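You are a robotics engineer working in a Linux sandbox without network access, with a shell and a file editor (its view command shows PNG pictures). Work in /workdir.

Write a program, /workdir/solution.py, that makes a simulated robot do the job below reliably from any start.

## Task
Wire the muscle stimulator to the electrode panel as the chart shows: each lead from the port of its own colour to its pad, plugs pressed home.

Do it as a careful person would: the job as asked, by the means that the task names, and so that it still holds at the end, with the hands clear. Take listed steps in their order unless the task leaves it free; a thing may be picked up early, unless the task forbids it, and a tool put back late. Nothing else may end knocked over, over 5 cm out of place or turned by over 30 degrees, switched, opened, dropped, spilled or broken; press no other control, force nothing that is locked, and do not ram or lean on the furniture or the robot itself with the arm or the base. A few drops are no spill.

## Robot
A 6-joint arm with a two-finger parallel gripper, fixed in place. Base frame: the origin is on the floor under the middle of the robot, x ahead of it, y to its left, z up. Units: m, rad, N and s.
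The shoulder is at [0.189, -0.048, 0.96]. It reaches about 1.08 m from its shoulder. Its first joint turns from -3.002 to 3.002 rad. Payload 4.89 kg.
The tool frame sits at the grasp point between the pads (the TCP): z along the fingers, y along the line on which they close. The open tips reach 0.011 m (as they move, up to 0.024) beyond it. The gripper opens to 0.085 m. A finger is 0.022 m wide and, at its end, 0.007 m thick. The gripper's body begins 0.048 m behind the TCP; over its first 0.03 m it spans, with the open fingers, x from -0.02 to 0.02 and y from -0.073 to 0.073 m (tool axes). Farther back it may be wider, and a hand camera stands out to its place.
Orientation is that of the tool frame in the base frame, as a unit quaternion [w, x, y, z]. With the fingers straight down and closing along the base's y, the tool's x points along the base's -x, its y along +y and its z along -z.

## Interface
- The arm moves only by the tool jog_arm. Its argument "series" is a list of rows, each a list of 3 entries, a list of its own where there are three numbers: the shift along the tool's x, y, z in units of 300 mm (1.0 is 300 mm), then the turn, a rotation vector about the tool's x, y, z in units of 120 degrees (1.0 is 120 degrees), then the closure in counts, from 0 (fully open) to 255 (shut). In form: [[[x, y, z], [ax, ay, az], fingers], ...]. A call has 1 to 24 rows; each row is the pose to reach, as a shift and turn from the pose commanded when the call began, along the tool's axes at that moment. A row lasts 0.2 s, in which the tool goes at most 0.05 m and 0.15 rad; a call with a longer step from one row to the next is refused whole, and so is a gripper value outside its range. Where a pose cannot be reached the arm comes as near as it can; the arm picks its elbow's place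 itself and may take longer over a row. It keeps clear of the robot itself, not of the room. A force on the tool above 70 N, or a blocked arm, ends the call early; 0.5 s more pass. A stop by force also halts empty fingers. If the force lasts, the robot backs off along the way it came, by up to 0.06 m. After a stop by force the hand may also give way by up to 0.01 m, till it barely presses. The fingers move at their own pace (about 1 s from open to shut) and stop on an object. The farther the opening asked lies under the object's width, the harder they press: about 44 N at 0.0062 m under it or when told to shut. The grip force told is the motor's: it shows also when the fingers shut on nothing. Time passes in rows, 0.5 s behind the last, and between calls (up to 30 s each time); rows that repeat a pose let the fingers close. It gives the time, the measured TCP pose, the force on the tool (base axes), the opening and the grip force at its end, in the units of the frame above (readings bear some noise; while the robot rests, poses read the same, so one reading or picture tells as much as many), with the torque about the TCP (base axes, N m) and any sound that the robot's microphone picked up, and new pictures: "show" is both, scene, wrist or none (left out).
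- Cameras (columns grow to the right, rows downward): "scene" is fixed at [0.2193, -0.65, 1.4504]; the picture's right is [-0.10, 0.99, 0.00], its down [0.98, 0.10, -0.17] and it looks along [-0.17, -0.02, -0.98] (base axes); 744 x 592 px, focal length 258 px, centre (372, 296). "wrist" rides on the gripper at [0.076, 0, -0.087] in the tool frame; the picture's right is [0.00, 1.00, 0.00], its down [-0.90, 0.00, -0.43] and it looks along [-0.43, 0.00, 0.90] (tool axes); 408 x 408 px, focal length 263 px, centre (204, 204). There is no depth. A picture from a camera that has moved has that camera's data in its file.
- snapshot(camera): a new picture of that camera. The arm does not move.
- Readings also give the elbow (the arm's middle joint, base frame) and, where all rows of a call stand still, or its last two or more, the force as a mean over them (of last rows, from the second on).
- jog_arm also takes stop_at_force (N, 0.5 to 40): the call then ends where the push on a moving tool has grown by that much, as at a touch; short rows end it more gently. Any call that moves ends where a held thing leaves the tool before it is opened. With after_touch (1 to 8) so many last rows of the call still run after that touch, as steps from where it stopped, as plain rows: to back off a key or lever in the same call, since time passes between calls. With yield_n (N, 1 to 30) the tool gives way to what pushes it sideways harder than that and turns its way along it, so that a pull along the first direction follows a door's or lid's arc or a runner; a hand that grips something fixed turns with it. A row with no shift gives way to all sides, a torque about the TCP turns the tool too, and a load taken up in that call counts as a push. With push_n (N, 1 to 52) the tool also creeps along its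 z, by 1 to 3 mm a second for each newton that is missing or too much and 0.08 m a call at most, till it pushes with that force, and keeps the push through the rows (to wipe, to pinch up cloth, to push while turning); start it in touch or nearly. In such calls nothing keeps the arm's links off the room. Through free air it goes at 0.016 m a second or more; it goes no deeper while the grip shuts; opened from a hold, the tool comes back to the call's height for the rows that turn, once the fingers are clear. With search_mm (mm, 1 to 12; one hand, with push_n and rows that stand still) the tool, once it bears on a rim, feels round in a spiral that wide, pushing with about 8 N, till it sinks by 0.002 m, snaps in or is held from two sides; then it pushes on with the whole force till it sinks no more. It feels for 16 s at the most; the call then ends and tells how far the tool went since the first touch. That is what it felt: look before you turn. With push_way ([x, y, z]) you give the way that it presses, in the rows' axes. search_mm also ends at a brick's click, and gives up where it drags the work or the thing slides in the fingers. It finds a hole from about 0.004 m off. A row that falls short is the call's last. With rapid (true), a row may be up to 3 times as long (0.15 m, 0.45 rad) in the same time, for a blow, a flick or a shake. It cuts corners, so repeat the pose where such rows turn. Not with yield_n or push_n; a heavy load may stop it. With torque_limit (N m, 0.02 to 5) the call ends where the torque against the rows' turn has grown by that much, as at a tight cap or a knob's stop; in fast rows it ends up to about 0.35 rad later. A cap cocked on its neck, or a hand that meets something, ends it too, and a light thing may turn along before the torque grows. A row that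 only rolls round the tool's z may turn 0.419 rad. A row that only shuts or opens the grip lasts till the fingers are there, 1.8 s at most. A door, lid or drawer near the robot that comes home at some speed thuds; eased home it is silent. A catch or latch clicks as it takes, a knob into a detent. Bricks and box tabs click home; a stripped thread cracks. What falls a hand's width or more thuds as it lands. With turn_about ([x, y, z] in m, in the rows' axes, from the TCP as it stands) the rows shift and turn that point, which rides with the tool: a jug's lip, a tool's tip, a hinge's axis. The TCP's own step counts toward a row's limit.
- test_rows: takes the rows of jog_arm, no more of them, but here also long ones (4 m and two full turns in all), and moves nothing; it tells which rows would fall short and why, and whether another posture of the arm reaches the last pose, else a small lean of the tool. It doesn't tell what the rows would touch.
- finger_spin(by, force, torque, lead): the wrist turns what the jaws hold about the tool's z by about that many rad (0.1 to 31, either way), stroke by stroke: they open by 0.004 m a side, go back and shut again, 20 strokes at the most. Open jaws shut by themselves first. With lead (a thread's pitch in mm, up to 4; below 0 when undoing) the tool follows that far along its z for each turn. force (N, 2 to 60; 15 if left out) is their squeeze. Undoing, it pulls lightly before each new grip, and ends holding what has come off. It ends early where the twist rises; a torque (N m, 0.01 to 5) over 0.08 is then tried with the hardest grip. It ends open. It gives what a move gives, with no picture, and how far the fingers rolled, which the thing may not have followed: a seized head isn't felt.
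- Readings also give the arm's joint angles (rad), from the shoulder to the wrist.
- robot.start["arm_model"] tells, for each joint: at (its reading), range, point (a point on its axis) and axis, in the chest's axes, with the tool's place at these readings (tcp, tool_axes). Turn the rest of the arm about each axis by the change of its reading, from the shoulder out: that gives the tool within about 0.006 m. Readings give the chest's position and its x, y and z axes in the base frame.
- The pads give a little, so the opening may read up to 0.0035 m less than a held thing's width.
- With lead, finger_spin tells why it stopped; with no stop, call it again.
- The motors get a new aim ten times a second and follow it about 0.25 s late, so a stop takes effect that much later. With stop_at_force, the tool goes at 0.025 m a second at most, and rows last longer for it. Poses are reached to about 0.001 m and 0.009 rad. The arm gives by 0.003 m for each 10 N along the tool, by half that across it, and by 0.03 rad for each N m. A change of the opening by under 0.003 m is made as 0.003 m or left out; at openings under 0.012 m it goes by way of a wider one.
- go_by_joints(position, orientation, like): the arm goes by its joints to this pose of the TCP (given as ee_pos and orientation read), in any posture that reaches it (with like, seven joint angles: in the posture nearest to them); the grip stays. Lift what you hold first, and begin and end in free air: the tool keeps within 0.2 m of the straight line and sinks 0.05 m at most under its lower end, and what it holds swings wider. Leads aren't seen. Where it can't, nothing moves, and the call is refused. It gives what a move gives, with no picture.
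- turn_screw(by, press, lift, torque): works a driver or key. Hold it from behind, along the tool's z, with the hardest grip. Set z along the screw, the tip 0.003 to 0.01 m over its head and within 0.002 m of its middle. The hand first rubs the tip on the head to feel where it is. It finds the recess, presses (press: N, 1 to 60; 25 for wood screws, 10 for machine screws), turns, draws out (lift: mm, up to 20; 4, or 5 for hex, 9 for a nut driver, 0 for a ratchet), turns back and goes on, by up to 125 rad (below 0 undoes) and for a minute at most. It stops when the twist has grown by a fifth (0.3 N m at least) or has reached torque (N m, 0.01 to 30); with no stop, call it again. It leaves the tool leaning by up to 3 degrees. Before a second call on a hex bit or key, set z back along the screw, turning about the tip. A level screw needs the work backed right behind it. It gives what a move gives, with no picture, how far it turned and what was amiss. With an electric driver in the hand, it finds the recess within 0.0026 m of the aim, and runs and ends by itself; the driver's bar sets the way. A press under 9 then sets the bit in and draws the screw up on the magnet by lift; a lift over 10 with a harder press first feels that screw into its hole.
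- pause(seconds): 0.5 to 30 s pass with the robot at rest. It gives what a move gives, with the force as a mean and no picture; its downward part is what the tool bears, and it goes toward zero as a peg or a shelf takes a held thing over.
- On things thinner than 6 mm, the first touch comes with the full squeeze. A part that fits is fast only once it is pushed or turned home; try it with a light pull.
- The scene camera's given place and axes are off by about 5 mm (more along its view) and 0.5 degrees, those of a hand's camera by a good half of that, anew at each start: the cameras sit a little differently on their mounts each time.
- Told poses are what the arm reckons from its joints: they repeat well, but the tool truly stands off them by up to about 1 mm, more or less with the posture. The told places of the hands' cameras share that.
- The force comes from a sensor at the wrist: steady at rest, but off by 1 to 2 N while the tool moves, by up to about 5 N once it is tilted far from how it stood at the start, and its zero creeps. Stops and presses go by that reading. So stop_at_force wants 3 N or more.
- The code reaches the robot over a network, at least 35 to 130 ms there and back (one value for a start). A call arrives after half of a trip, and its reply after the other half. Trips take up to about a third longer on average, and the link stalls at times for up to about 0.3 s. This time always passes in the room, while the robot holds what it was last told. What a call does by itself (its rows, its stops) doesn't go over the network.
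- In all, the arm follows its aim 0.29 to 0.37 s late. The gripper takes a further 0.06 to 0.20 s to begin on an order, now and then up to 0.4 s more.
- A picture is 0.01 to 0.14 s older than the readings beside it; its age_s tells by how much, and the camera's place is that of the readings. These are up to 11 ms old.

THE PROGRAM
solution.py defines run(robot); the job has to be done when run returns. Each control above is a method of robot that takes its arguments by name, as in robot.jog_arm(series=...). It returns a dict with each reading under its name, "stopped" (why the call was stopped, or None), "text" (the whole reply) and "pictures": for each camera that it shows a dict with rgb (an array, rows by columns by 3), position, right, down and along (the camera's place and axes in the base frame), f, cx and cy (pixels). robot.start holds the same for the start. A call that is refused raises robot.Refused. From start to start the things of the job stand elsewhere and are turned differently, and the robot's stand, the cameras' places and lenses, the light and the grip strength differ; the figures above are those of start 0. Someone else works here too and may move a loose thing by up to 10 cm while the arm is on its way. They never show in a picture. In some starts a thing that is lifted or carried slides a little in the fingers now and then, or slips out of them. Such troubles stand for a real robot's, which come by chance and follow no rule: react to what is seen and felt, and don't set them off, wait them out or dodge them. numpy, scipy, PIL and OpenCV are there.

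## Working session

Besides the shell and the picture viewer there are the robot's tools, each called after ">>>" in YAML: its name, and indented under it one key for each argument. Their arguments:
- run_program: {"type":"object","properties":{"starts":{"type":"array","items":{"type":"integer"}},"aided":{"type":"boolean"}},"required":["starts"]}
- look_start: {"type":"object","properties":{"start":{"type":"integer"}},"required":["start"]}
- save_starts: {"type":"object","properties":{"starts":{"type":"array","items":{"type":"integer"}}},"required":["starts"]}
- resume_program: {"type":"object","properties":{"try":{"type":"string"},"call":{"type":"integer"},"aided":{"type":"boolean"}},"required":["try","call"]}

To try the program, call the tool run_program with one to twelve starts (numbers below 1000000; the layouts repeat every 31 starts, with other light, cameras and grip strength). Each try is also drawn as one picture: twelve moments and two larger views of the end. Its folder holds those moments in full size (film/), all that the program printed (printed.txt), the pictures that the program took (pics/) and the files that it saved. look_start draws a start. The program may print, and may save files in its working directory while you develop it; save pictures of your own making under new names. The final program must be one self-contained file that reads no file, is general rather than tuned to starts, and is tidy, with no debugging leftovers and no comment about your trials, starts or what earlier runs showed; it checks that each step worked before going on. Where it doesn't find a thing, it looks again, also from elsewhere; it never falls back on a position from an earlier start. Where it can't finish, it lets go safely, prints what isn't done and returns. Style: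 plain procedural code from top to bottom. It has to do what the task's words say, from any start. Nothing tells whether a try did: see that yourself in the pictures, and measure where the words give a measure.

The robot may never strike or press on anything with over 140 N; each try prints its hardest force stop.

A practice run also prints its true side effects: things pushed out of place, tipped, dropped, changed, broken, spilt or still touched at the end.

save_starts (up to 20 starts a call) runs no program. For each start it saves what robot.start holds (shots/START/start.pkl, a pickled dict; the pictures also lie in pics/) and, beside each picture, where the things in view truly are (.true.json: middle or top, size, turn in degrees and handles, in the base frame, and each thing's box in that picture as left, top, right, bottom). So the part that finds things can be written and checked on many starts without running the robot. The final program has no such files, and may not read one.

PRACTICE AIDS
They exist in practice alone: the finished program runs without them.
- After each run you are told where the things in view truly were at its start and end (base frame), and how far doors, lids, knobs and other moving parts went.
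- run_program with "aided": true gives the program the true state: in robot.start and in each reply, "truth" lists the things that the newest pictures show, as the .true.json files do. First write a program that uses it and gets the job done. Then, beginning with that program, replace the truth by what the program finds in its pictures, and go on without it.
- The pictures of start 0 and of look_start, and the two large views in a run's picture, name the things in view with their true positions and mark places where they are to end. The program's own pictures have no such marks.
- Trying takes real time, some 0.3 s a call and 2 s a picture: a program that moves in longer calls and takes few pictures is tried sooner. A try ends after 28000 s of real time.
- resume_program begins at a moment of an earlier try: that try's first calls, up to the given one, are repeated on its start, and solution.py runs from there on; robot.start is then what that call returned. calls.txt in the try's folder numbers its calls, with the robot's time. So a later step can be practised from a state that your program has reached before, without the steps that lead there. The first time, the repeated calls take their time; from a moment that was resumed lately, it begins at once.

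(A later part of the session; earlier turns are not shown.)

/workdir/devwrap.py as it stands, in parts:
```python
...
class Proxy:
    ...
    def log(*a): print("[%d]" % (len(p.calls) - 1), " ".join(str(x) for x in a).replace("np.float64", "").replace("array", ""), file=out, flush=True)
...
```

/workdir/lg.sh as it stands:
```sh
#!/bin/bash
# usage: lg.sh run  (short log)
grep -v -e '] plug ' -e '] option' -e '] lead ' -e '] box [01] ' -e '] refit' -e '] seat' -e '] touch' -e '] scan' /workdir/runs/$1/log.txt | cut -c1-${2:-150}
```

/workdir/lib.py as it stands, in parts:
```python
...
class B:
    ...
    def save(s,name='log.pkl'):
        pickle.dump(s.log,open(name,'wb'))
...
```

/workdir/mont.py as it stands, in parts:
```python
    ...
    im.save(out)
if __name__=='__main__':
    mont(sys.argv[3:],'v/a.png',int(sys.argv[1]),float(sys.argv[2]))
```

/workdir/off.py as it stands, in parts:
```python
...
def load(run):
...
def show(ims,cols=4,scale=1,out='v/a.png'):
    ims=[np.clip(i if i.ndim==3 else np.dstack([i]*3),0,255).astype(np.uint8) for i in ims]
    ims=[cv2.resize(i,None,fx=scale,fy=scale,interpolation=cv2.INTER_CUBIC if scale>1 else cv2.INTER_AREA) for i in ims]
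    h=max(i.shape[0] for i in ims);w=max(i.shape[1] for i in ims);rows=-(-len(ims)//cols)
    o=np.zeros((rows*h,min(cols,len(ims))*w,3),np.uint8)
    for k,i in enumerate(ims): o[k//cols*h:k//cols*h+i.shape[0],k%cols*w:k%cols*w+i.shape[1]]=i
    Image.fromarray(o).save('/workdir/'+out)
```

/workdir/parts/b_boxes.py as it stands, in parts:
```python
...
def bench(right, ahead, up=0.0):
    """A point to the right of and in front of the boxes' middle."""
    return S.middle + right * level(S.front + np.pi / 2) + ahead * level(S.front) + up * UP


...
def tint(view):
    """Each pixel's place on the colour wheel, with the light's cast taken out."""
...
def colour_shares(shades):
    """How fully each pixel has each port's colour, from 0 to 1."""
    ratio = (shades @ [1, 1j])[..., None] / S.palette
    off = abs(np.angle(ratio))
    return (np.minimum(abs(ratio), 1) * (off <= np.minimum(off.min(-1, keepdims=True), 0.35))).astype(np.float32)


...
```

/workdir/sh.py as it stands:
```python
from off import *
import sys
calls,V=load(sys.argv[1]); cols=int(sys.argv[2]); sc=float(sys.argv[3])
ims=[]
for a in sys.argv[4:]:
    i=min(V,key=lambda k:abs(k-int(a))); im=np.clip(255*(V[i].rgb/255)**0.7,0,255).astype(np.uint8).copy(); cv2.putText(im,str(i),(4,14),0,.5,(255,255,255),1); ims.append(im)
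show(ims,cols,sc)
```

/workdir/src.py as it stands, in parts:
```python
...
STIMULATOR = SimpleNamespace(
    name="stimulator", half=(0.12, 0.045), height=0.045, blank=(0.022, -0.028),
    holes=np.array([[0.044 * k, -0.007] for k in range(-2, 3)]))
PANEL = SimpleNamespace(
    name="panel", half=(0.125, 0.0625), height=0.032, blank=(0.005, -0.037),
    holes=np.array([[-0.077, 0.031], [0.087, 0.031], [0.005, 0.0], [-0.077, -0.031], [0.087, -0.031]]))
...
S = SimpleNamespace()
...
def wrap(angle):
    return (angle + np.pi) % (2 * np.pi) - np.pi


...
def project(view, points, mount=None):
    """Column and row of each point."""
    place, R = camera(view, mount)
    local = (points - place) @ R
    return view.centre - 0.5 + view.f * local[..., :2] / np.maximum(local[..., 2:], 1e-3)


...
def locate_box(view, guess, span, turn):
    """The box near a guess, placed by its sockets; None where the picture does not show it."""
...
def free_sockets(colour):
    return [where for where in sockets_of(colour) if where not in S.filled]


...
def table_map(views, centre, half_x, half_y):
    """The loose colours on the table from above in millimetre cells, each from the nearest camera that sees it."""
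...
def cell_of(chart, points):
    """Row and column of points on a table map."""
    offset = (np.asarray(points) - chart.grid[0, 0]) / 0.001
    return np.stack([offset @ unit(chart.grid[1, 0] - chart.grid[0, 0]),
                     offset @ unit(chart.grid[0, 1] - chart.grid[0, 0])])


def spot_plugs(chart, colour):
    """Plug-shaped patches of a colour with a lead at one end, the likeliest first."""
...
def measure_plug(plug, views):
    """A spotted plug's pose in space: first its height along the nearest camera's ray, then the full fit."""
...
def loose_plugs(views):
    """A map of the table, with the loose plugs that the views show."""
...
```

View /workdir/v/a.png

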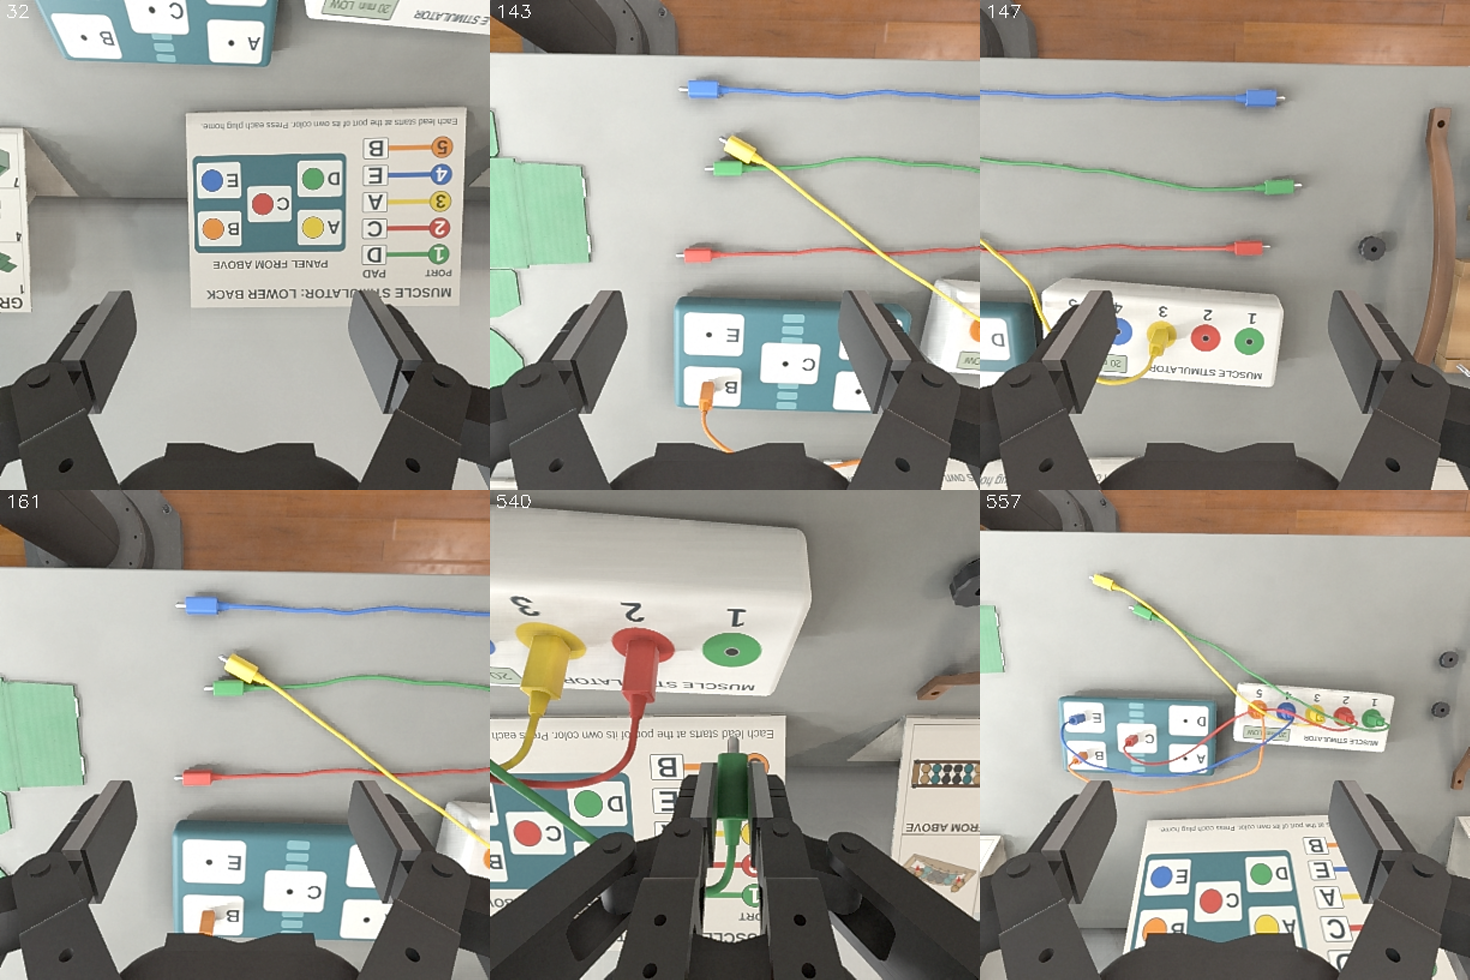

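```bash
cd /workdir && grep -n -A22 '^def tint' parts/b_boxes.py; grep -n -A16 '^def colour_shares' parts/b_boxes.py; cat > /tmp/ty.py <<'E'
import sys; sys.path.insert(0,'/workdir')
from off import *
run='034_start115'
calls,V=load(run); st=pickle.load(open(f'/workdir/runs/{run}/states.pkl','rb')); s=pickle.loads(st[max(k for k in st if k<=147)]); vars(S).update(s)
for b,k in zip(S.boxes,(STIMULATOR,PANEL)): b.kind=k
views=[V[i] for i in V if 138<=i<=147]; print([v.i for v in views])
ch=table_map(views, bench(0.0, 0.16), 0.52, 0.27)
print([(p.centre,p.yaw,p.score) for p in spot_plugs(ch,2)])
v=V[143]; t=[t for t in v.truth if t['name']=='yellow plug']; print(t)
c=project(v,np.array([0.405,-0.32,0.747])).astype(int); print(c)
crop=np.s_[c[1]-25:c[1]+25,c[0]-35:c[0]+35]
sh=colour_shares(tint(v))
print(v.rgb[c[1]-8:c[1]+9:2,c[0]-2].astype(int).tolist()); print(tint(v)[c[1]-8:c[1]+9:2,c[0]-2].round(2).tolist())
show([v.rgb[crop],255*sh[crop][...,2],255*sh[crop][...,4],255*sh[crop][...,0]],4,5)
E
python3 /tmp/ty.py
```

```text
233:def tint(view):
234-    """Each pixel's place on the colour wheel, with the light's cast taken out."""
235-    if not hasattr(view, "tint"):
236-        rgb = cv2.GaussianBlur(view.rgb, (0, 0), 0.6)
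237-        for limit in (0.3, 0.12):
238-            high, low = rgb.max(2), rgb.min(2)
239-            grey = rgb[(high - low < limit * high) & (high > 45) & (low < 240)]
240-            if len(grey) > 500:
241-                rgb = rgb / np.median(grey / grey.mean(1, keepdims=True), axis=0)
242-        wheel = np.array([[1, 0], [-0.5, 0.866], [-0.5, -0.866]], np.float32)
243-        view.tint = rgb @ wheel / (rgb.max(2, keepdims=True) + 10)
244-    return view.tint
245-
246-
247-def colour_shares(shades):
248-    """How fully each pixel has each port's colour, from 0 to 1."""
249-    ratio = (shades @ [1, 1j])[..., None] / S.palette
250-    off = abs(np.angle(ratio))
251-    return (np.minimum(abs(ratio), 1) * (off <= np.minimum(off.min(-1, keepdims=True), 0.35))).astype(np.float32)
252-
253-
254-def chart_dots(view):
255-    """The pixels of the five coloured dots in the chart's drawing of the panel, or None."""
247:def colour_shares(shades):
248-    """How fully each pixel has each port's colour, from 0 to 1."""
249-    ratio = (shades @ [1, 1j])[..., None] / S.palette
250-    off = abs(np.angle(ratio))
251-    return (np.minimum(abs(ratio), 1) * (off <= np.minimum(off.min(-1, keepdims=True), 0.35))).astype(np.float32)
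252-
253-
254-def chart_dots(view):
255-    """The pixels of the five coloured dots in the chart's drawing of the panel, or None."""
256-    shades = tint(view) @ [1, 1j]
257-    shares = colour_shares(tint(view))
258-    teal = (abs(shades) > 0.2) & (abs(wrap(np.angle(shades) - np.radians(190))) < 0.35)
259-    for outline in cv2.findContours(teal.astype(np.uint8), cv2.RETR_EXTERNAL, cv2.CHAIN_APPROX_SIMPLE)[0]:
260-        drawing = cv2.fillConvexPoly(np.zeros(teal.shape, np.uint8), cv2.convexHull(outline), 1)
261-        if drawing.sum() < 1500:
262-            continue
263-        dots = [ndimage.binary_opening((shares[..., colour] > 0.6) & (drawing > 0), iterations=2)
[141, 143, 145, 147]
[(array([ 0.4124, -0.3245,  0.7465]), np.float64(2.770544528750794), np.float32(0.75783443))]
[{'name': 'yellow plug', 'centre': [0.74, -0.499, 0.799], 'size': [0.014, 0.014, 0.048], 'yaw': -89.0, 'tilt': 1, 'foot_top_z': [0.776, 0.823]}, {'name': 'yellow plug', 'centre': [0.406, -0.322, 0.748], 'size': [0.014, 0.014, 0.048], 'yaw': 63.0, 'tilt': 88, 'foot_top_z': [0.739, 0.758]}]
[207 123]
[[227, 198, 105], [216, 182, 49], [255, 244, 97], [255, 255, 150], [254, 254, 177], [254, 255, 179], [255, 254, 173], [255, 255, 158], [105, 98, 27]]
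[[0.3199999928474426, 0.3400000035762787], [0.41999998688697815, 0.49000000953674316], [0.3199999928474426, 0.46000000834465027], [0.1899999976158142, 0.3199999928474426], [0.12999999523162842, 0.23000000417232513], [0.12999999523162842, 0.2199999988079071], [0.14000000059604645, 0.23999999463558197], [0.17000000178813934, 0.2800000011920929], [0.28999999165534973, 0.4300000071525574]]
```

View /workdir/v/a.png

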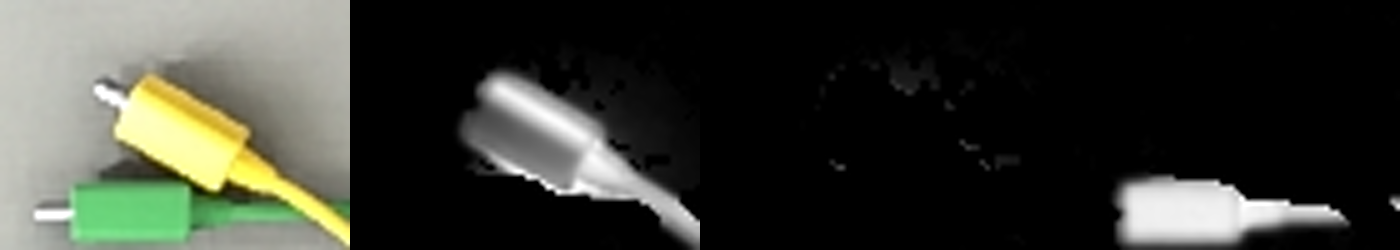

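```bash
cd /workdir && cat > pb.py <<'E'
import sys,re; from off import *
from multiprocessing import Pool
names=['green','red','yellow','blue','orange']
def one(run):
    src.log=lambda *a:0
    calls,V=load(run); st=pickle.load(open(f'/workdir/runs/{run}/states.pkl','rb')); T=open(f'/workdir/runs/{run}/log.txt').read()
    ends=[int(x) for x in re.findall(r'\[(\d+)\] plug ',T)]; out=[];errs=[];n=0; seen=set()
    for k in sorted(st):
        e=min([x for x in ends if x>k],default=None)
        if e is None: continue
        vars(S).update(pickle.loads(st[k]))
        for b,kind in zip(S.boxes,(STIMULATOR,PANEL)): b.kind=kind
        S.missed=[]
        views=[V[i] for i in V if k<i<=e]
        if not views or not views[0].truth: continue
        tr={(t['name'],tuple(t['centre'])):t for v in views[1:] for t in v.truth if t['name'].endswith('plug') and (t['centre'][2]<0.78 or t.get('tilt',0)>30)}
        key=tuple(sorted((a,tuple(np.round(b,2))) for a,b in tr))
        if key in seen: continue
        seen.add(key)
        ch=loose_plugs(views); begun=[c for c in range(5) if len(free_sockets(c))==1]
        for t in tr.values():
            c=names.index(t['name'].split()[0]); d=[np.linalg.norm(p.centre-t['centre']) for p in ch.plugs if p.colour==c]
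            if begun and c not in begun and len(views)==2: continue
            n+=1
            if min(d,default=1)>0.008: out.append((e,names[c],t['centre'],t.get('tilt'),round(min(d,default=1),3)))
            else: p=[p for p in ch.plugs if p.colour==c][int(np.argmin(d))]; errs.append((min(d),p.misfit,p.doubt,c))
        al=[t for v in views for t in v.truth if t['name'].endswith('plug')]
        for p in ch.plugs:
            if min([np.linalg.norm(p.centre-t['centre']) for t in al if t['name'].startswith(names[p.colour])],default=1)>0.03: out.append((e,'PHANTOM',names[p.colour],p.centre.round(3).tolist()))
    return run,n,out,errs
if __name__=='__main__':
    runs=[d.split('/')[-1] for a in sys.argv[1:] for d in sorted(glob.glob('/workdir/runs/%s*'%a))]; N=0;E=[];M=0
    for run,n,out,errs in Pool(2).imap(one,runs):
        N+=n;E+=errs;M+=len(out)
        if out: print(run,str(out[:5]).replace('np.float64',''),len(out))
    E=np.array(E); print(N,M,'err',np.percentile(E[:,0],[50,90,99]),'misfit',np.percentile(E[:,1],[50,90,99]),[np.percentile(E[E[:,3]==c,1],99).round(2) for c in range(5)])
E
time OMP_NUM_THREADS=1 python3 pb.py 028 030 034
```

```text
028_start26 [(39, 'blue', [0.766, -0.294, 0.747], 90, (0.459)), (107, 'blue', [0.766, -0.294, 0.747], 90, (0.46))] 2
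030_start36 [(35, 'green', [0.905, -0.331, 0.747], 90, (0.461)), (103, 'green', [0.905, -0.331, 0.747], 90, (0.461)), (174, 'green', [0.905, -0.331, 0.747], 90, (0.462)), (246, 'green', [0.905, -0.331, 0.747], 90, (0.462))] 4
034_start115 [(147, 'yellow', [0.406, -0.322, 0.748], 88, 1), (370, 'yellow', [0.406, -0.321, 0.748], 88, 1), (419, 'yellow', [0.405, -0.323, 0.748], 88, 1), (465, 'yellow', [0.404, -0.323, 0.749], 89, 1)] 4
034_start117 [(39, 'blue', [0.339, -0.3, 0.747], 90, (0.15)), (39, 'green', [0.488, -0.338, 0.747], 90, (0.106)), (39, 'orange', [0.386, -0.362, 0.747], 90, (0.104)), (39, 'red', [0.438, -0.412, 0.747], 90, (0.15)), (39, 'blue', [0.802, -0.287, 0.747], 90, (0.174))] 88
034_start119 [(37, 'blue', [0.766, -0.294, 0.747], 90, (0.46)), (105, 'blue', [0.766, -0.294, 0.747], 90, (0.461))] 2
034_start120 [(39, 'blue', [0.875, -0.315, 0.747], 90, (0.465)), (131, 'blue', [0.875, -0.315, 0.747], 90, (0.465)), (208, 'blue', [0.875, -0.315, 0.747], 90, (0.465))] 3
1149 103 err [0.0016 0.0032 0.0064] misfit [0.1038 0.1322 0.1633] [np.float64(0.18), np.float64(0.14), np.float64(0.16), np.float64(0.16), np.float64(0.16)]
real	7m14.904s
user	9m55.298s
sys	0m9.164s
```

```bash
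cd /workdir && grep -e '^\[39\] plug' runs/034_start117/log.txt | cut -c1-200; python3 - <<'E'
from off import *
calls,V=load('034_start117')
for i in V:
    if 28<i<40: print(i,[(t['name'][:3],t['centre']) for t in V[i].truth if 'plug' in t['name']][:6])
ims=[]
for run,i,p in (('028_start26',39,[0.766, -0.294, 0.747]),('030_start36',35,[0.905, -0.331, 0.747]),('034_start120',39,[0.875, -0.315, 0.747])):
    calls,V=load(run); v=V[i]; c=project(v,np.array(p)).astype(int); ims.append(v.rgb[max(c[1]-40,0):c[1]+40,max(0,c[0]-50):c[0]+50])
show(ims,3,4)
E
```

```text
[39] plug [(0, ([ 0.8456, -0.3927,  0.748 ]), (-0.06), (-0.01), (-0.06), (0.11)), (0, ([ 0.3849, -0.3626,  0.7473]), (3.07), (-0.0), (0.03), (0.11))]
[39] plug [(1, ([ 0.7989, -0.2864,  0.7471]), (0.07), (0.0), (0.13), (0.12)), (1, ([ 0.3368, -0.3012,  0.7492]), (3.2), (0.07), (-0.17), (0.13))]
[39] plug [(2, ([ 0.4307, -0.2675,  0.748 ]), (3.1), (-0.01), (-0.2), (0.13)), (2, ([ 0.8921, -0.2703,  0.7472]), (0.03), (-0.0), (0.15), (0.12))]
[39] plug [(3, ([ 0.4378, -0.4129,  0.7471]), (3.11), (-0.0), (0.07), (0.11)), (3, ([ 0.8994, -0.4316,  0.7478]), (-0.03), (-0.0), (-0.12), (0.09))]
[39] plug [(4, ([ 0.4867, -0.338 ,  0.7487]), (3.08), (-0.04), (-0.06), (0.13)), (4, ([ 0.9462, -0.3085,  0.7477]), (0.17), (0.0), (0.08), (0.15))]
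30 [('blu', [0.339, -0.3, 0.747]), ('yel', [0.432, -0.267, 0.747]), ('gre', [0.488, -0.338, 0.747]), ('ora', [0.386, -0.362, 0.747]), ('red', [0.438, -0.412, 0.747])]
33 [('blu', [0.802, -0.287, 0.747]), ('blu', [0.339, -0.3, 0.747]), ('yel', [0.895, -0.271, 0.747]), ('yel', [0.432, -0.267, 0.747]), ('gre', [0.949, -0.309, 0.747]), ('gre', [0.488, -0.338, 0.747])]
35 [('blu', [0.339, -0.3, 0.747]), ('yel', [0.432, -0.267, 0.747]), ('gre', [0.488, -0.338, 0.747]), ('ora', [0.386, -0.362, 0.747]), ('red', [0.438, -0.412, 0.747])]
37 [('blu', [0.802, -0.287, 0.747]), ('blu', [0.339, -0.3, 0.747]), ('yel', [0.432, -0.267, 0.747]), ('gre', [0.488, -0.338, 0.747]), ('ora', [0.848, -0.393, 0.747]), ('ora', [0.386, -0.362, 0.747])]
39 [('blu', [0.802, -0.287, 0.747]), ('blu', [0.339, -0.3, 0.747]), ('yel', [0.895, -0.271, 0.747]), ('yel', [0.432, -0.267, 0.747]), ('gre', [0.949, -0.309, 0.747]), ('gre', [0.488, -0.338, 0.747])]
```

View /workdir/v/a.png

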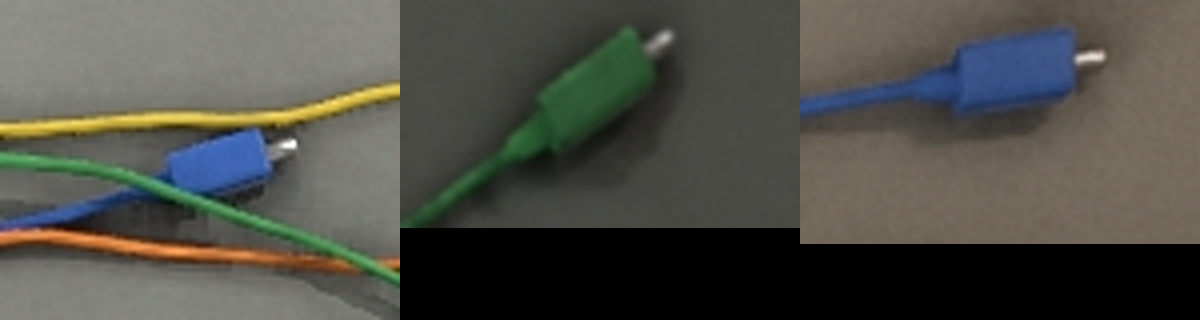

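```bash
cd /workdir && head -12 runs/034_start117/log.txt | cut -c1-220; grep -h 'PRINT chart' runs/03[024]*/log.txt runs/028*/log.txt | cut -d']' -f2 | sort | uniq -c; sed -n 1,232p parts/b_boxes.py
```

```text
[2] scan stimulator 0.33 [ 0.497 -0.413  0.705] 3.12
[2] scan panel 0.89 [ 0.515 -0.54   0.772] 3.28
[4] scan stimulator 0.6 [ 0.794 -0.491  0.775] 6.22
[4] scan panel 0.92 [ 0.515 -0.542  0.772] 3.3
[16] mount [-0.0006  0.0028 -0.0019 -0.0022  0.0017  0.0013] 0.7401203164764277 0.10739041778886725
[21] felt 0.74 [0.0, -0.2, 7.8]
[26] felt 0.7403 [-0.8, 0.0, 6.3]
[28] mount [-0.0006  0.0028 -0.0019 -0.0022  0.0017  0.0013] 0.7401017545604254 0.10762119744686904
[30] PRINT chart: port 1 to pad B, port 2 to pad E, port 3 to pad A, port 4 to pad C, port 5 to pad D
[33] box 0 (0.68, ([0.    , 0.0008, 0.    ]), (-0.001), [0, 1, 2, 3, 4])
[33] box 1 (0.9, ([ 0.0002, -0.0008,  0.    ]), (0.0), [0, 2, 3, 4])
[39] plug [(0, ([ 0.8456, -0.3927,  0.748 ]), (-0.06), (-0.01), (-0.06), (0.11)), (0, ([ 0.3849, -0.3626,  0.7473]), (3.07), (-0.0), (0.03), (0.11))]
      1  PRINT chart: port 1 to pad B, port 2 to pad E, port 3 to pad A, port 4 to pad C, port 5 to pad D
     38  PRINT chart: port 1 to pad D, port 2 to pad C, port 3 to pad A, port 4 to pad E, port 5 to pad B


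# ---------------------------------------------------------------- the two boxes

def box_points(box, local):
    """Points on a box's top, from its own axes."""
    local = np.asarray(local, float)
    return box.top + local[..., :1] * level(box.yaw) + local[..., 1:2] * level(box.yaw + np.pi / 2)


def face_pattern(kind, cell):
    """How white and how colourful a box's top looks, with a rim of table around it."""
    x, y, _ = np.moveaxis(plane_grid(np.zeros(3), 0.0, kind.half[0] + 0.004, kind.half[1] + 0.004, cell / 3), -1, 0)

    def patch(at_x, at_y, half_x, half_y):
        return (abs(x - at_x) < half_x) & (abs(y - at_y) < half_y)

    face = np.full(x.shape + (2,), (0.4, 0.0), np.float32)
    face[patch(0, 0, *kind.half)] = (1.0, 0.0) if kind is STIMULATOR else (0.2, 0.25)
    if kind is STIMULATOR:
        face[patch(0.07, 0.029, 0.036, 0.01)] = (0.5, 0.1)
        face[patch(-0.048, 0.031, 0.06, 0.004)] = (0.6, 0.0)
    for hole_x, hole_y in kind.holes:
        if kind is STIMULATOR:
            face[np.hypot(x - hole_x, y - hole_y) < 0.015] = (0.2, 0.45)
            face[patch(hole_x, hole_y - 0.025, 0.004, 0.006)] = (0.6, 0.0)
        else:
            face[patch(hole_x - 0.005, hole_y, 0.031, 0.024)] = (1.0, 0.0)
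            face[patch(hole_x - 0.025, hole_y, 0.006, 0.007)] = (0.5, 0.0)
        face[np.hypot(x - hole_x, y - hole_y) < 0.003] = (0.1, 0.0)
    rows, columns = (2 * (n // 6) + 1 for n in x.shape)
    return cv2.resize(face, (columns, rows), interpolation=cv2.INTER_AREA)


def match_box(view, kind, around, span, yaws, cell=0.004):
    """The best match of a box's top on the level of the given point, within the span of it."""
    low, high = view.rgb.min(2), view.rgb.max(2)
    look = cv2.GaussianBlur(np.dstack([low, high - low]), (0, 0), 0.7)
    pattern = face_pattern(kind, cell)
    rows, columns = pattern.shape[:2]
    best = SimpleNamespace(kind=kind, score=-1.0, top=around, yaw=yaws[0])
    for yaw in yaws:
        grid = plane_grid(around, yaw, span + columns // 2 * cell, span + rows // 2 * cell, cell)
        values, seen = sample(view, look, grid)
        if not seen.any():
            continue
        values[~seen] = values[seen].mean(0)
        scores = cv2.matchTemplate(values, pattern, cv2.TM_CCOEFF_NORMED)
        share = cv2.blur(seen.astype(np.float32), (columns, rows))[rows // 2:, columns // 2:]
        scores[share[:scores.shape[0], :scores.shape[1]] < 0.5] = -1
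        _, score, _, (column, row) = cv2.minMaxLoc(scores)
        if score > best.score:
            best = SimpleNamespace(kind=kind, score=score, top=grid[row + rows // 2, column + columns // 2], yaw=yaw)
    return best


def find_holes(view, box):
    """The pixels of the open sockets that lie where the box is believed to have them, by their numbers."""
    found = {}
    for number, hole in enumerate(box_points(box, box.kind.holes)):
        grid = plane_grid(hole, box.yaw, 0.013, 0.013, 0.0005)
        values, seen = sample(view, view.rgb, grid)
        if not seen[10:-10, 10:-10].all():
            continue
        middle = np.median(values[seen], axis=0)
        shade = values @ middle / (middle @ middle)
        spot = cv2.GaussianBlur(shade, (0, 0), 3)[14:-14, 14:-14]
        row, column = np.add(np.unravel_index(spot.argmin(), spot.shape), 14)
        distance = np.linalg.norm(grid - grid[row, column], axis=-1)
        ring = shade[(distance > 0.0058) & (distance < 0.0075)]
        bright, dark = np.median(ring), spot.min()
        if dark > 0.8 * bright or np.percentile(ring, 5) < bright - 0.4 * (bright - dark):
            continue
        weight = np.clip(bright - 0.25 * (bright - dark) - shade, 0, None) * (distance < 0.0055)
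        found[number] = project(view, (grid * weight[..., None]).sum((0, 1)) / weight.sum())
    return found


def locate_box(view, guess, span, turn):
    """The box near a guess, placed by its sockets; None where the picture does not show it."""
    box = match_box(view, guess.kind, guess.top, span, guess.yaw + np.arange(-turn, turn + 0.01, 0.06))
    box = match_box(view, box.kind, box.top, 0.008, box.yaw + np.arange(-0.06, 0.07, 0.015), 0.002)
    if box.score < 0.45:
        return None
    box.holes = find_holes(view, box)
    if box.holes:
        seen = on_plane(view, list(box.holes.values()), box.top[2]) @ [1, 1j, 0]
        drawn = box.kind.holes[list(box.holes)] @ [1, 1j]
        if len(box.holes) > 1:
            box.yaw = np.angle(((seen - seen.mean()) * np.conj(drawn - drawn.mean())).sum())
        middle = seen.mean() - drawn.mean() * np.exp(1j * box.yaw)
        box.top = np.array([middle.real, middle.imag, box.top[2]])
    return box


def search_boxes():
    """Sweep the camera round the robot, and yield both boxes whenever it has seen one of them better."""
    start = bearing(here()[:3] - ARM_BASE)
    stations = [(0.58, start + swing) for swing in (0.0, -0.6, 0.6, -1.2, 1.2, -1.8, 1.8, -2.4, 2.4)]
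    stations += [(0.68, start + swing) for swing in (0.3, -0.3, 0.9, -0.9, 1.5, -1.5)]
    found = {}
    while stations:
        reach, way = stations.pop(0)
        pose = np.r_[ARM_BASE + reach * level(way) + 0.2 * UP, way + np.pi, 0.0]
        if arm_posture(pose) is None:
            continue
        now = here()
        pans = np.linspace(bearing(now[:3] - ARM_BASE), way, 5)[1:]
        if not move(np.r_[now[:2], max(now[2], pose[2] - 0.05), now[3:]],
                    *[np.r_[ARM_BASE + reach * level(pan) + 0.2 * UP, pan + np.pi, 0.0] for pan in pans]):
            continue
        view, better = snapshot(), False
        for kind in (STIMULATOR, PANEL):
            ahead = pose[:3] + 0.15 * level(way)
            yaws = np.arange(0, 2 * np.pi, 0.13)
            box = max((match_box(view, kind, np.r_[ahead[:2], height + kind.height], 0.45, yaws, 0.006)
                       for height in (0.68, 0.74, 0.8)), key=lambda b: b.score)
            box = max((match_box(view, kind, on_plane(view, project(view, box.top), box.top[2] + rise), 0.012,
                                 box.yaw + flip + np.arange(-0.1, 0.11, 0.025), 0.002)
                       for rise in np.arange(-0.03, 0.031, 0.01) for flip in (0, np.pi)), key=lambda b: b.score)
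            log("scan", kind.name, round(box.score, 2), box.top.round(3), round(box.yaw, 2))
            if box.score > (found[kind.name].score - 0.03 if kind.name in found else 0.58):
                if not found:
                    stations[:0] = [(0.64, bearing(box.top - ARM_BASE) + swing) for swing in (0.0, 0.35, -0.35)]
                found[kind.name], better = box, True
        if better and len(found) == 2 and np.linalg.norm(found["stimulator"].top - found["panel"].top) < 0.5:
            yield [found["stimulator"], found["panel"]]


def fit_mount(sightings, felt=None):
    """The camera's mount, the table's height and the boxes' places that best explain the sockets seen."""
    def unpack(x):
        return [SimpleNamespace(kind=box.kind, top=np.r_[x[7 + 3 * k:9 + 3 * k], x[6] + box.kind.height],
                                yaw=x[9 + 3 * k]) for k, box in enumerate(S.boxes)]

    def misses(x):
        boxes = unpack(x)
        pixels = [project(view, box_points(boxes[k], boxes[k].kind.holes[list(holes)]), x[:6])
                  - np.array(list(holes.values())) for k, view, holes in sightings]
        known = np.r_[x[:3] / 0.003, x[3:6] / 0.005, 0.0 if felt is None else (x[6] - felt) / 0.0001]
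        return np.r_[np.concatenate(pixels).ravel(), 0.5 * known]

    first = np.r_[S.mount, felt or S.table, np.ravel([[*box.top[:2], box.yaw] for box in S.boxes])]
    fit = optimize.least_squares(misses, first, x_scale=0.001, loss="soft_l1", f_scale=0.7)
    return fit.x[:6], fit.x[6], unpack(fit.x), np.sqrt(np.mean(fit.fun[:-7] ** 2))


def set_bench():
    """The middle of the two boxes on the table, and the way from there towards the robot's side."""
    first, second = S.boxes
    S.middle = np.r_[(first.top + second.top)[:2] / 2, S.table]
    along = np.angle(np.exp(2j * np.array([first.yaw, second.yaw, bearing(second.top - first.top)])).sum()) / 2
    S.front = min((along + np.pi / 2, along - np.pi / 2), key=lambda way: level(way) @ (S.middle - ARM_BASE))


def bench(right, ahead, up=0.0):
    """A point to the right of and in front of the boxes' middle."""
    return S.middle + right * level(S.front + np.pi / 2) + ahead * level(S.front) + up * UP


def socket(k, number):
    return box_points(S.boxes[k], S.boxes[k].kind.holes[number])


def sockets_of(colour):
    """A lead's port and pad, each as (box, number)."""
    return [(0, colour), (1, S.pads[colour])]


def free_sockets(colour):
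    return [where for where in sockets_of(colour) if where not in S.filled]


def feel_table(box):
    """The table's height, by a touch on a box's top with the hand leaning as it does to plug in."""
    pose = corner_pose(box_points(box, box.kind.blank), S.front, -np.pi / 4)
    if not travel(shifted(pose, 0.05 * UP)):
        return np.nan
    move(shifted(pose, 0.01 * UP), stop_at_force=5)
    move(shifted(pose, -0.006 * UP), stop_at_force=5)
    press(LIGHT_TOUCH)
    felt = S.table + here()[2] - pose[2]
    log("felt", round(felt, 4), S.reading["force"])
    rise_clear()
    return felt


def calibrate():
    """Look at the sockets from several sides and touch the boxes, to learn the camera's mount and the heights."""
    for _ in range(3):
        sightings = []
        for k, (turn, slant) in itertools.product((0, 1), ((0.0, 0.0), (-0.8, 0.45), (0.8, 0.45))):
            view = look(S.boxes[k].top, 0.28, S.front + turn, slant)
            box = view and locate_box(view, S.boxes[k], 0.12, 0.5)
            if box and len(box.holes) >= 4:
                S.boxes[k] = box
                sightings.append((k, view, box.holes))
        if {k for k, _, _ in sightings} != {0, 1}:
            return False
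        mount, table, boxes, miss = fit_mount(sightings)
        log("mount", mount, table, miss)
        if len(sightings) < 4 or miss > 0.4:
            continue
        S.mount, S.table, S.boxes = mount, table, boxes
        set_bench()
        set_grip(SHUT)
        felt = np.array([feel_table(box) for box in S.boxes[::-1]])[::-1]
        set_grip(OPEN)
        if np.ptp(felt) < 0.0025 and abs(felt.mean() - S.table) < 0.008:
            S.mount, S.table, S.boxes, miss = fit_mount(sightings, felt.mean())
            log("mount", S.mount, S.table, miss)
            for box, table in zip(S.boxes, felt):
                box.top[2] = table + box.kind.height
            set_bench()
            discs = np.array([socket(0, number) + circle(0.009) for number in range(5)])
            shades = np.concatenate([sample(view, tint(view), discs)[0] for k, view, _ in sightings if k == 0], 1)
            S.palette = np.median(shades, axis=1) @ [1, 1j]
            return True
    return False


def find_bench():
    for S.boxes in search_boxes():
        S.table = max(box.top[2] - box.kind.height for box in S.boxes)
        set_bench()
        if calibrate():
            return
    raise GiveUp("the stimulator and the panel were not found")


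# ---------------------------------------------------------------- colours and the chart
```

```bash
cd /workdir && cat > /tmp/fl.py <<'E'
import sys; sys.path.insert(0,'/workdir')
from off import *
import re
src.log=lambda *a:0
rows=[]
for d in sorted(glob.glob('/workdir/runs/03[24]_*')):
    run=d.split('/')[-1]; calls,V=load(run); st=pickle.load(open(d+'/states.pkl','rb')); vars(S).update(pickle.loads(st[min(st)]))
    for b,k in zip(S.boxes,(STIMULATOR,PANEL)): b.kind=k
    e=int(re.search(r'\[(\d+)\] mount',open(d+'/log.txt').read()).group(1)); vs=[V[i] for i in V if i<=e][-6:]; out=[]
    for j,v in enumerate(vs):
        b=S.boxes[j//3]; sc=[locate_box(v,SimpleNamespace(kind=b.kind,top=b.top,yaw=b.yaw+f),0.03,0.12) for f in (0,np.pi)]
        out.append([round(s.score,2) if s else 0 for s in sc])
    print(run,[round(a-b,2) for a,b in out],[a for a,b in out][::3],[round(wrap(b.yaw-S.front-np.pi/2),2) for b in S.boxes])
E
python3 /tmp/fl.py | sed 's/np.float64//g'; cat > /tmp/tm.py <<'E'
import sys; sys.path.insert(0,'/workdir')
from off import *
for run,e,col,p in (('030_start36',35,0,[0.905, -0.331, 0.747]),('034_start120',39,3,[0.875, -0.315, 0.747])):
    calls,V=load(run); st=pickle.load(open(f'/workdir/runs/{run}/states.pkl','rb')); k=min(st); vars(S).update(pickle.loads(st[k]))
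    for b,kk in zip(S.boxes,(STIMULATOR,PANEL)): b.kind=kk
    views=[V[i] for i in V if k<i<=e]; ch=table_map(views, bench(0.0, 0.16), 0.52, 0.27)
    print([(q.centre,round(q.yaw,2),q.score) for q in spot_plugs(ch,col)],[project(v,np.array(p)) for v in views])
    r,c=cell_of(ch,p).round().astype(int); show([255*ch.shares[r-50:r+50,c-50:c+50,col]],1,3,'v/%s.png'%('a' if col else 'b'))
    print([(m.centre,m.misfit) if m else None for m in [measure_plug(q,views) for q in spot_plugs(ch,col)]])
E
python3 /tmp/tm.py
```

```text
032_start100 [0.15, 0.13, 0.18, 0.04, 0.05, 0.05] [0.88, 0.95] [(0.07), (0.1)]
032_start101 [0.2, 0.18, 0.19, 0.05, 0.05, 0.05] [0.89, 0.93] [(0.04), (0.05)]
032_start102 [0.18, 0.18, 0.18, 0.05, 0.04, 0.04] [0.87, 0.88] [(0.06), (-0.11)]
032_start103 [0.23, 0.17, 0.2, 0.05, 0.05, 0.05] [0.92, 0.95] [(-0.04), (-0.04)]
032_start104 [0.18, 0.15, 0.19, 0.05, 0.04, 0.04] [0.91, 0.94] [(-0.22), (0.2)]
032_start105 [0.19, 0.18, 0.21, 0.05, 0.05, 0.05] [0.89, 0.93] [(-0.01), (-0.03)]
032_start106 [0.21, 0.21, 0.18, 0.05, 0.05, 0.05] [0.91, 0.93] [(0.2), (-0.07)]
032_start107 [0.2, 0.19, 0.19, 0.04, 0.05, 0.04] [0.91, 0.95] [(-0.02), (0.01)]
032_start108 [0.18, 0.18, 0.19, 0.05, 0.04, 0.04] [0.88, 0.92] [(-0.01), (0.04)]
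032_start109 [0.2, 0.2, 0.18, 0.04, 0.04, 0.04] [0.91, 0.94] [(0.04), (-0.02)]
034_start110 [0.17, 0.17, 0.17, 0.06, 0.05, 0.05] [0.86, 0.94] [(-0.06), (0.1)]
034_start111 [0.16, 0.18, 0.17, 0.04, 0.05, 0.05] [0.88, 0.92] [(-0.04), (-0.06)]
034_start112 [0.18, 0.19, 0.18, 0.05, 0.05, 0.05] [0.9, 0.95] [(0.06), (0.07)]
034_start113 [0.2, 0.21, 0.19, 0.05, 0.05, 0.05] [0.89, 0.93] [(0.06), (-0.06)]
034_start114 [0.21, 0.2, 0.21, 0.04, 0.04, 0.04] [0.91, 0.95] [(0.04), (0.01)]
034_start115 [0.18, 0.18, 0.19, 0.05, 0.04, 0.05] [0.9, 0.95] [(-0.08), (-0.04)]
034_start116 [0.2, 0.2, 0.19, 0.05, 0.05, 0.05] [0.91, 0.95] [(0.22), (0.03)]
034_start117 [-0.15, -0.11, -0.17, 0.05, 0.05, 0.05] [0.68, 0.93] [(2.99), (0.06)]
034_start118 [0.19, 0.16, 0.18, 0.06, 0.06, 0.05] [0.88, 0.91] [(-0.13), (0.09)]
034_start119 [0.17, 0.17, 0.18, 0.06, 0.05, 0.06] [0.89, 0.94] [(0.06), (-0.16)]
034_start120 [0.13, 0.1, 0.18, 0.06, 0.05, 0.05] [0.85, 0.9] [(-0.04), (0.1)]
034_start134 [0.21, 0.2, 0.21, 0.05, 0.05, 0.05] [0.9, 0.95] [(-0.05), (-0.04)]
[(array([ 0.4493, -0.4086,  0.7466]), np.float64(3.24), np.float32(1.1995754)), (array([ 0.9061, -0.3307,  0.7466]), np.float64(6.44), np.float32(1.1706774))] [array([326.327 ,  -5.4777]), array([629.5807,  48.1559]), array([452.3129,  47.7327]), array([241.9357,  22.6976])]
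[(array([ 0.4509, -0.4088,  0.7474]), np.float64(0.1301376487135191)), None]
[(array([ 0.4097, -0.3316,  0.747 ]), np.float64(3.15), np.float32(1.2496167)), (array([ 0.874 , -0.3142,  0.747 ]), np.float64(6.35), np.float32(1.2164549))] [array([321.2078, -20.1766]), array([633.7738,  26.8987]), array([449.3749,  27.3111]), array([267.2414,  18.7341])]
[(array([ 0.4101, -0.332 ,  0.7473]), np.float64(0.10814307811598438)), None]
```

```bash
cd /workdir && ./lg.sh 034_start111 130 | grep -v -e collar -e loaded -e TILT -e dragged | awk -F'[][]' '$2>=265 && $2<=365'; ./lg.sh 034_start117 130 | grep -v -e collar -e loaded  -e dragged | awk -F'[][]' '$2>=245 && $2<=345';  python3 sh.py 034_start111 3 1.0 269 290 336; cp v/a.png v/b.png;  python3 sh.py 034_start117 3 1.0 245 249 327; python3 -c "
from PIL import Image
a,b=Image.open('v/b.png'),Image.open('v/a.png'); o=Image.new('RGB',(a.width,a.height*2)); o.paste(a,(0,0)); o.paste(b,(0,a.height)); o.save('v/a.png')"
```

```text
[271] CHOICE 3 (0, 3) None
[271] shift None
[271] pinch 12.8 [ 0.6988 -0.3943  0.7662  3.5663  0.3   ]
[271] DRAG [ 0.7487 -0.3788  0.7773  0.3248  0.    ] 6.0
[290] CHOICE 3 (0, 3) None
[292] shift None
[292] pinch 11.9 [ 0.7074 -0.3941  0.7662  3.6328  0.3   ]
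[292] DRAG [ 0.757  -0.3783  0.7773  0.3412  0.    ] 0.0
[313] CHOICE 3 (0, 3) None
[315] pinch 12.2 [ 0.7134 -0.3949  0.7662  3.6398  0.3   ]
[315] DRAG [ 0.774  -0.3755  0.7773  0.2482  0.    ] 0.3
[336] CHOICE 3 (0, 3) (0.785, (0.027), 0.0, 0.0022, (4.6))
[338] pinch 15.2 [ 0.7267 -0.3873  0.764   0.7293  0.    ]
[338] DRAG [ 0.7849 -0.3711  0.7773  0.2293  0.    ] 0.3
[359] CHOICE 0 (0, 0) (0.785, (0.027), 0.0, 0.0052, (2.3))
[251] CHOICE 3 (0, 3) None
[251] shift None
[251] pinch inf None
[260] CHOICE 3 (0, 3) None
[262] TILT [ 0.8994 -0.4313  0.7477] -0.0 (([ 0.9005, -0.4313,  0.7475]), (-0.0), (-0.2), (0.14))
[262] shift None
[262] pinch inf None
[271] CHOICE 3 (0, 3) None
[273] TILT [ 0.8993 -0.4314  0.7473] -0.0 (([ 0.9005, -0.4314,  0.7475]), (0.0), (-0.14), (0.13))
[273] pinch inf None
[273] shift None
[282] CHOICE 3 (0, 3) None
[284] TILT [ 0.8995 -0.4314  0.7473] -0.0 (([ 0.9004, -0.4313,  0.7475]), (-0.0), (-0.22), (0.14))
[284] pinch inf None
[284] shift None
[293] CHOICE 3 (1, 2) (0.785, (0.027), 0.0, 0.0022, (0.0))
[295] TILT [ 0.438  -0.4128  0.7478] -0.0 (([ 0.4376, -0.4124,  0.7473]), (0.0), (0.13), (0.16))
[307] gap 0.0136 34.5 [0.4, 0.7, -1.7]
[308] approach -6.5 turn 0.0 run-up 0.0 2
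[311] hover [ 0.0002 -0.0004  0.    ] slide -0.0005 0.12 [-0.0031  0.      0.0246]
[314] probe 0 0 0.0044 [0.5, 1.6, 12.5]
[315] pushed -0.0004 True [-0.3, 2.1, 24.9] 0.0136
[323] home 0.0002 [-0.5, -0.2, 4.9] 0.0076
[330] CHOICE 3 (0, 3) None
[330] shift namespace(lean=0.01, along=0, gap=(0.021000000000000005), skew=3.141592653589793, lift=0.0022, price=(1.54543314920187
[339] gap 0.0136 34.8 [-0.5, -0.5, 0.6]
[340] place [-0.0628  0.0308 -0.0005  0.      0.    ]
```

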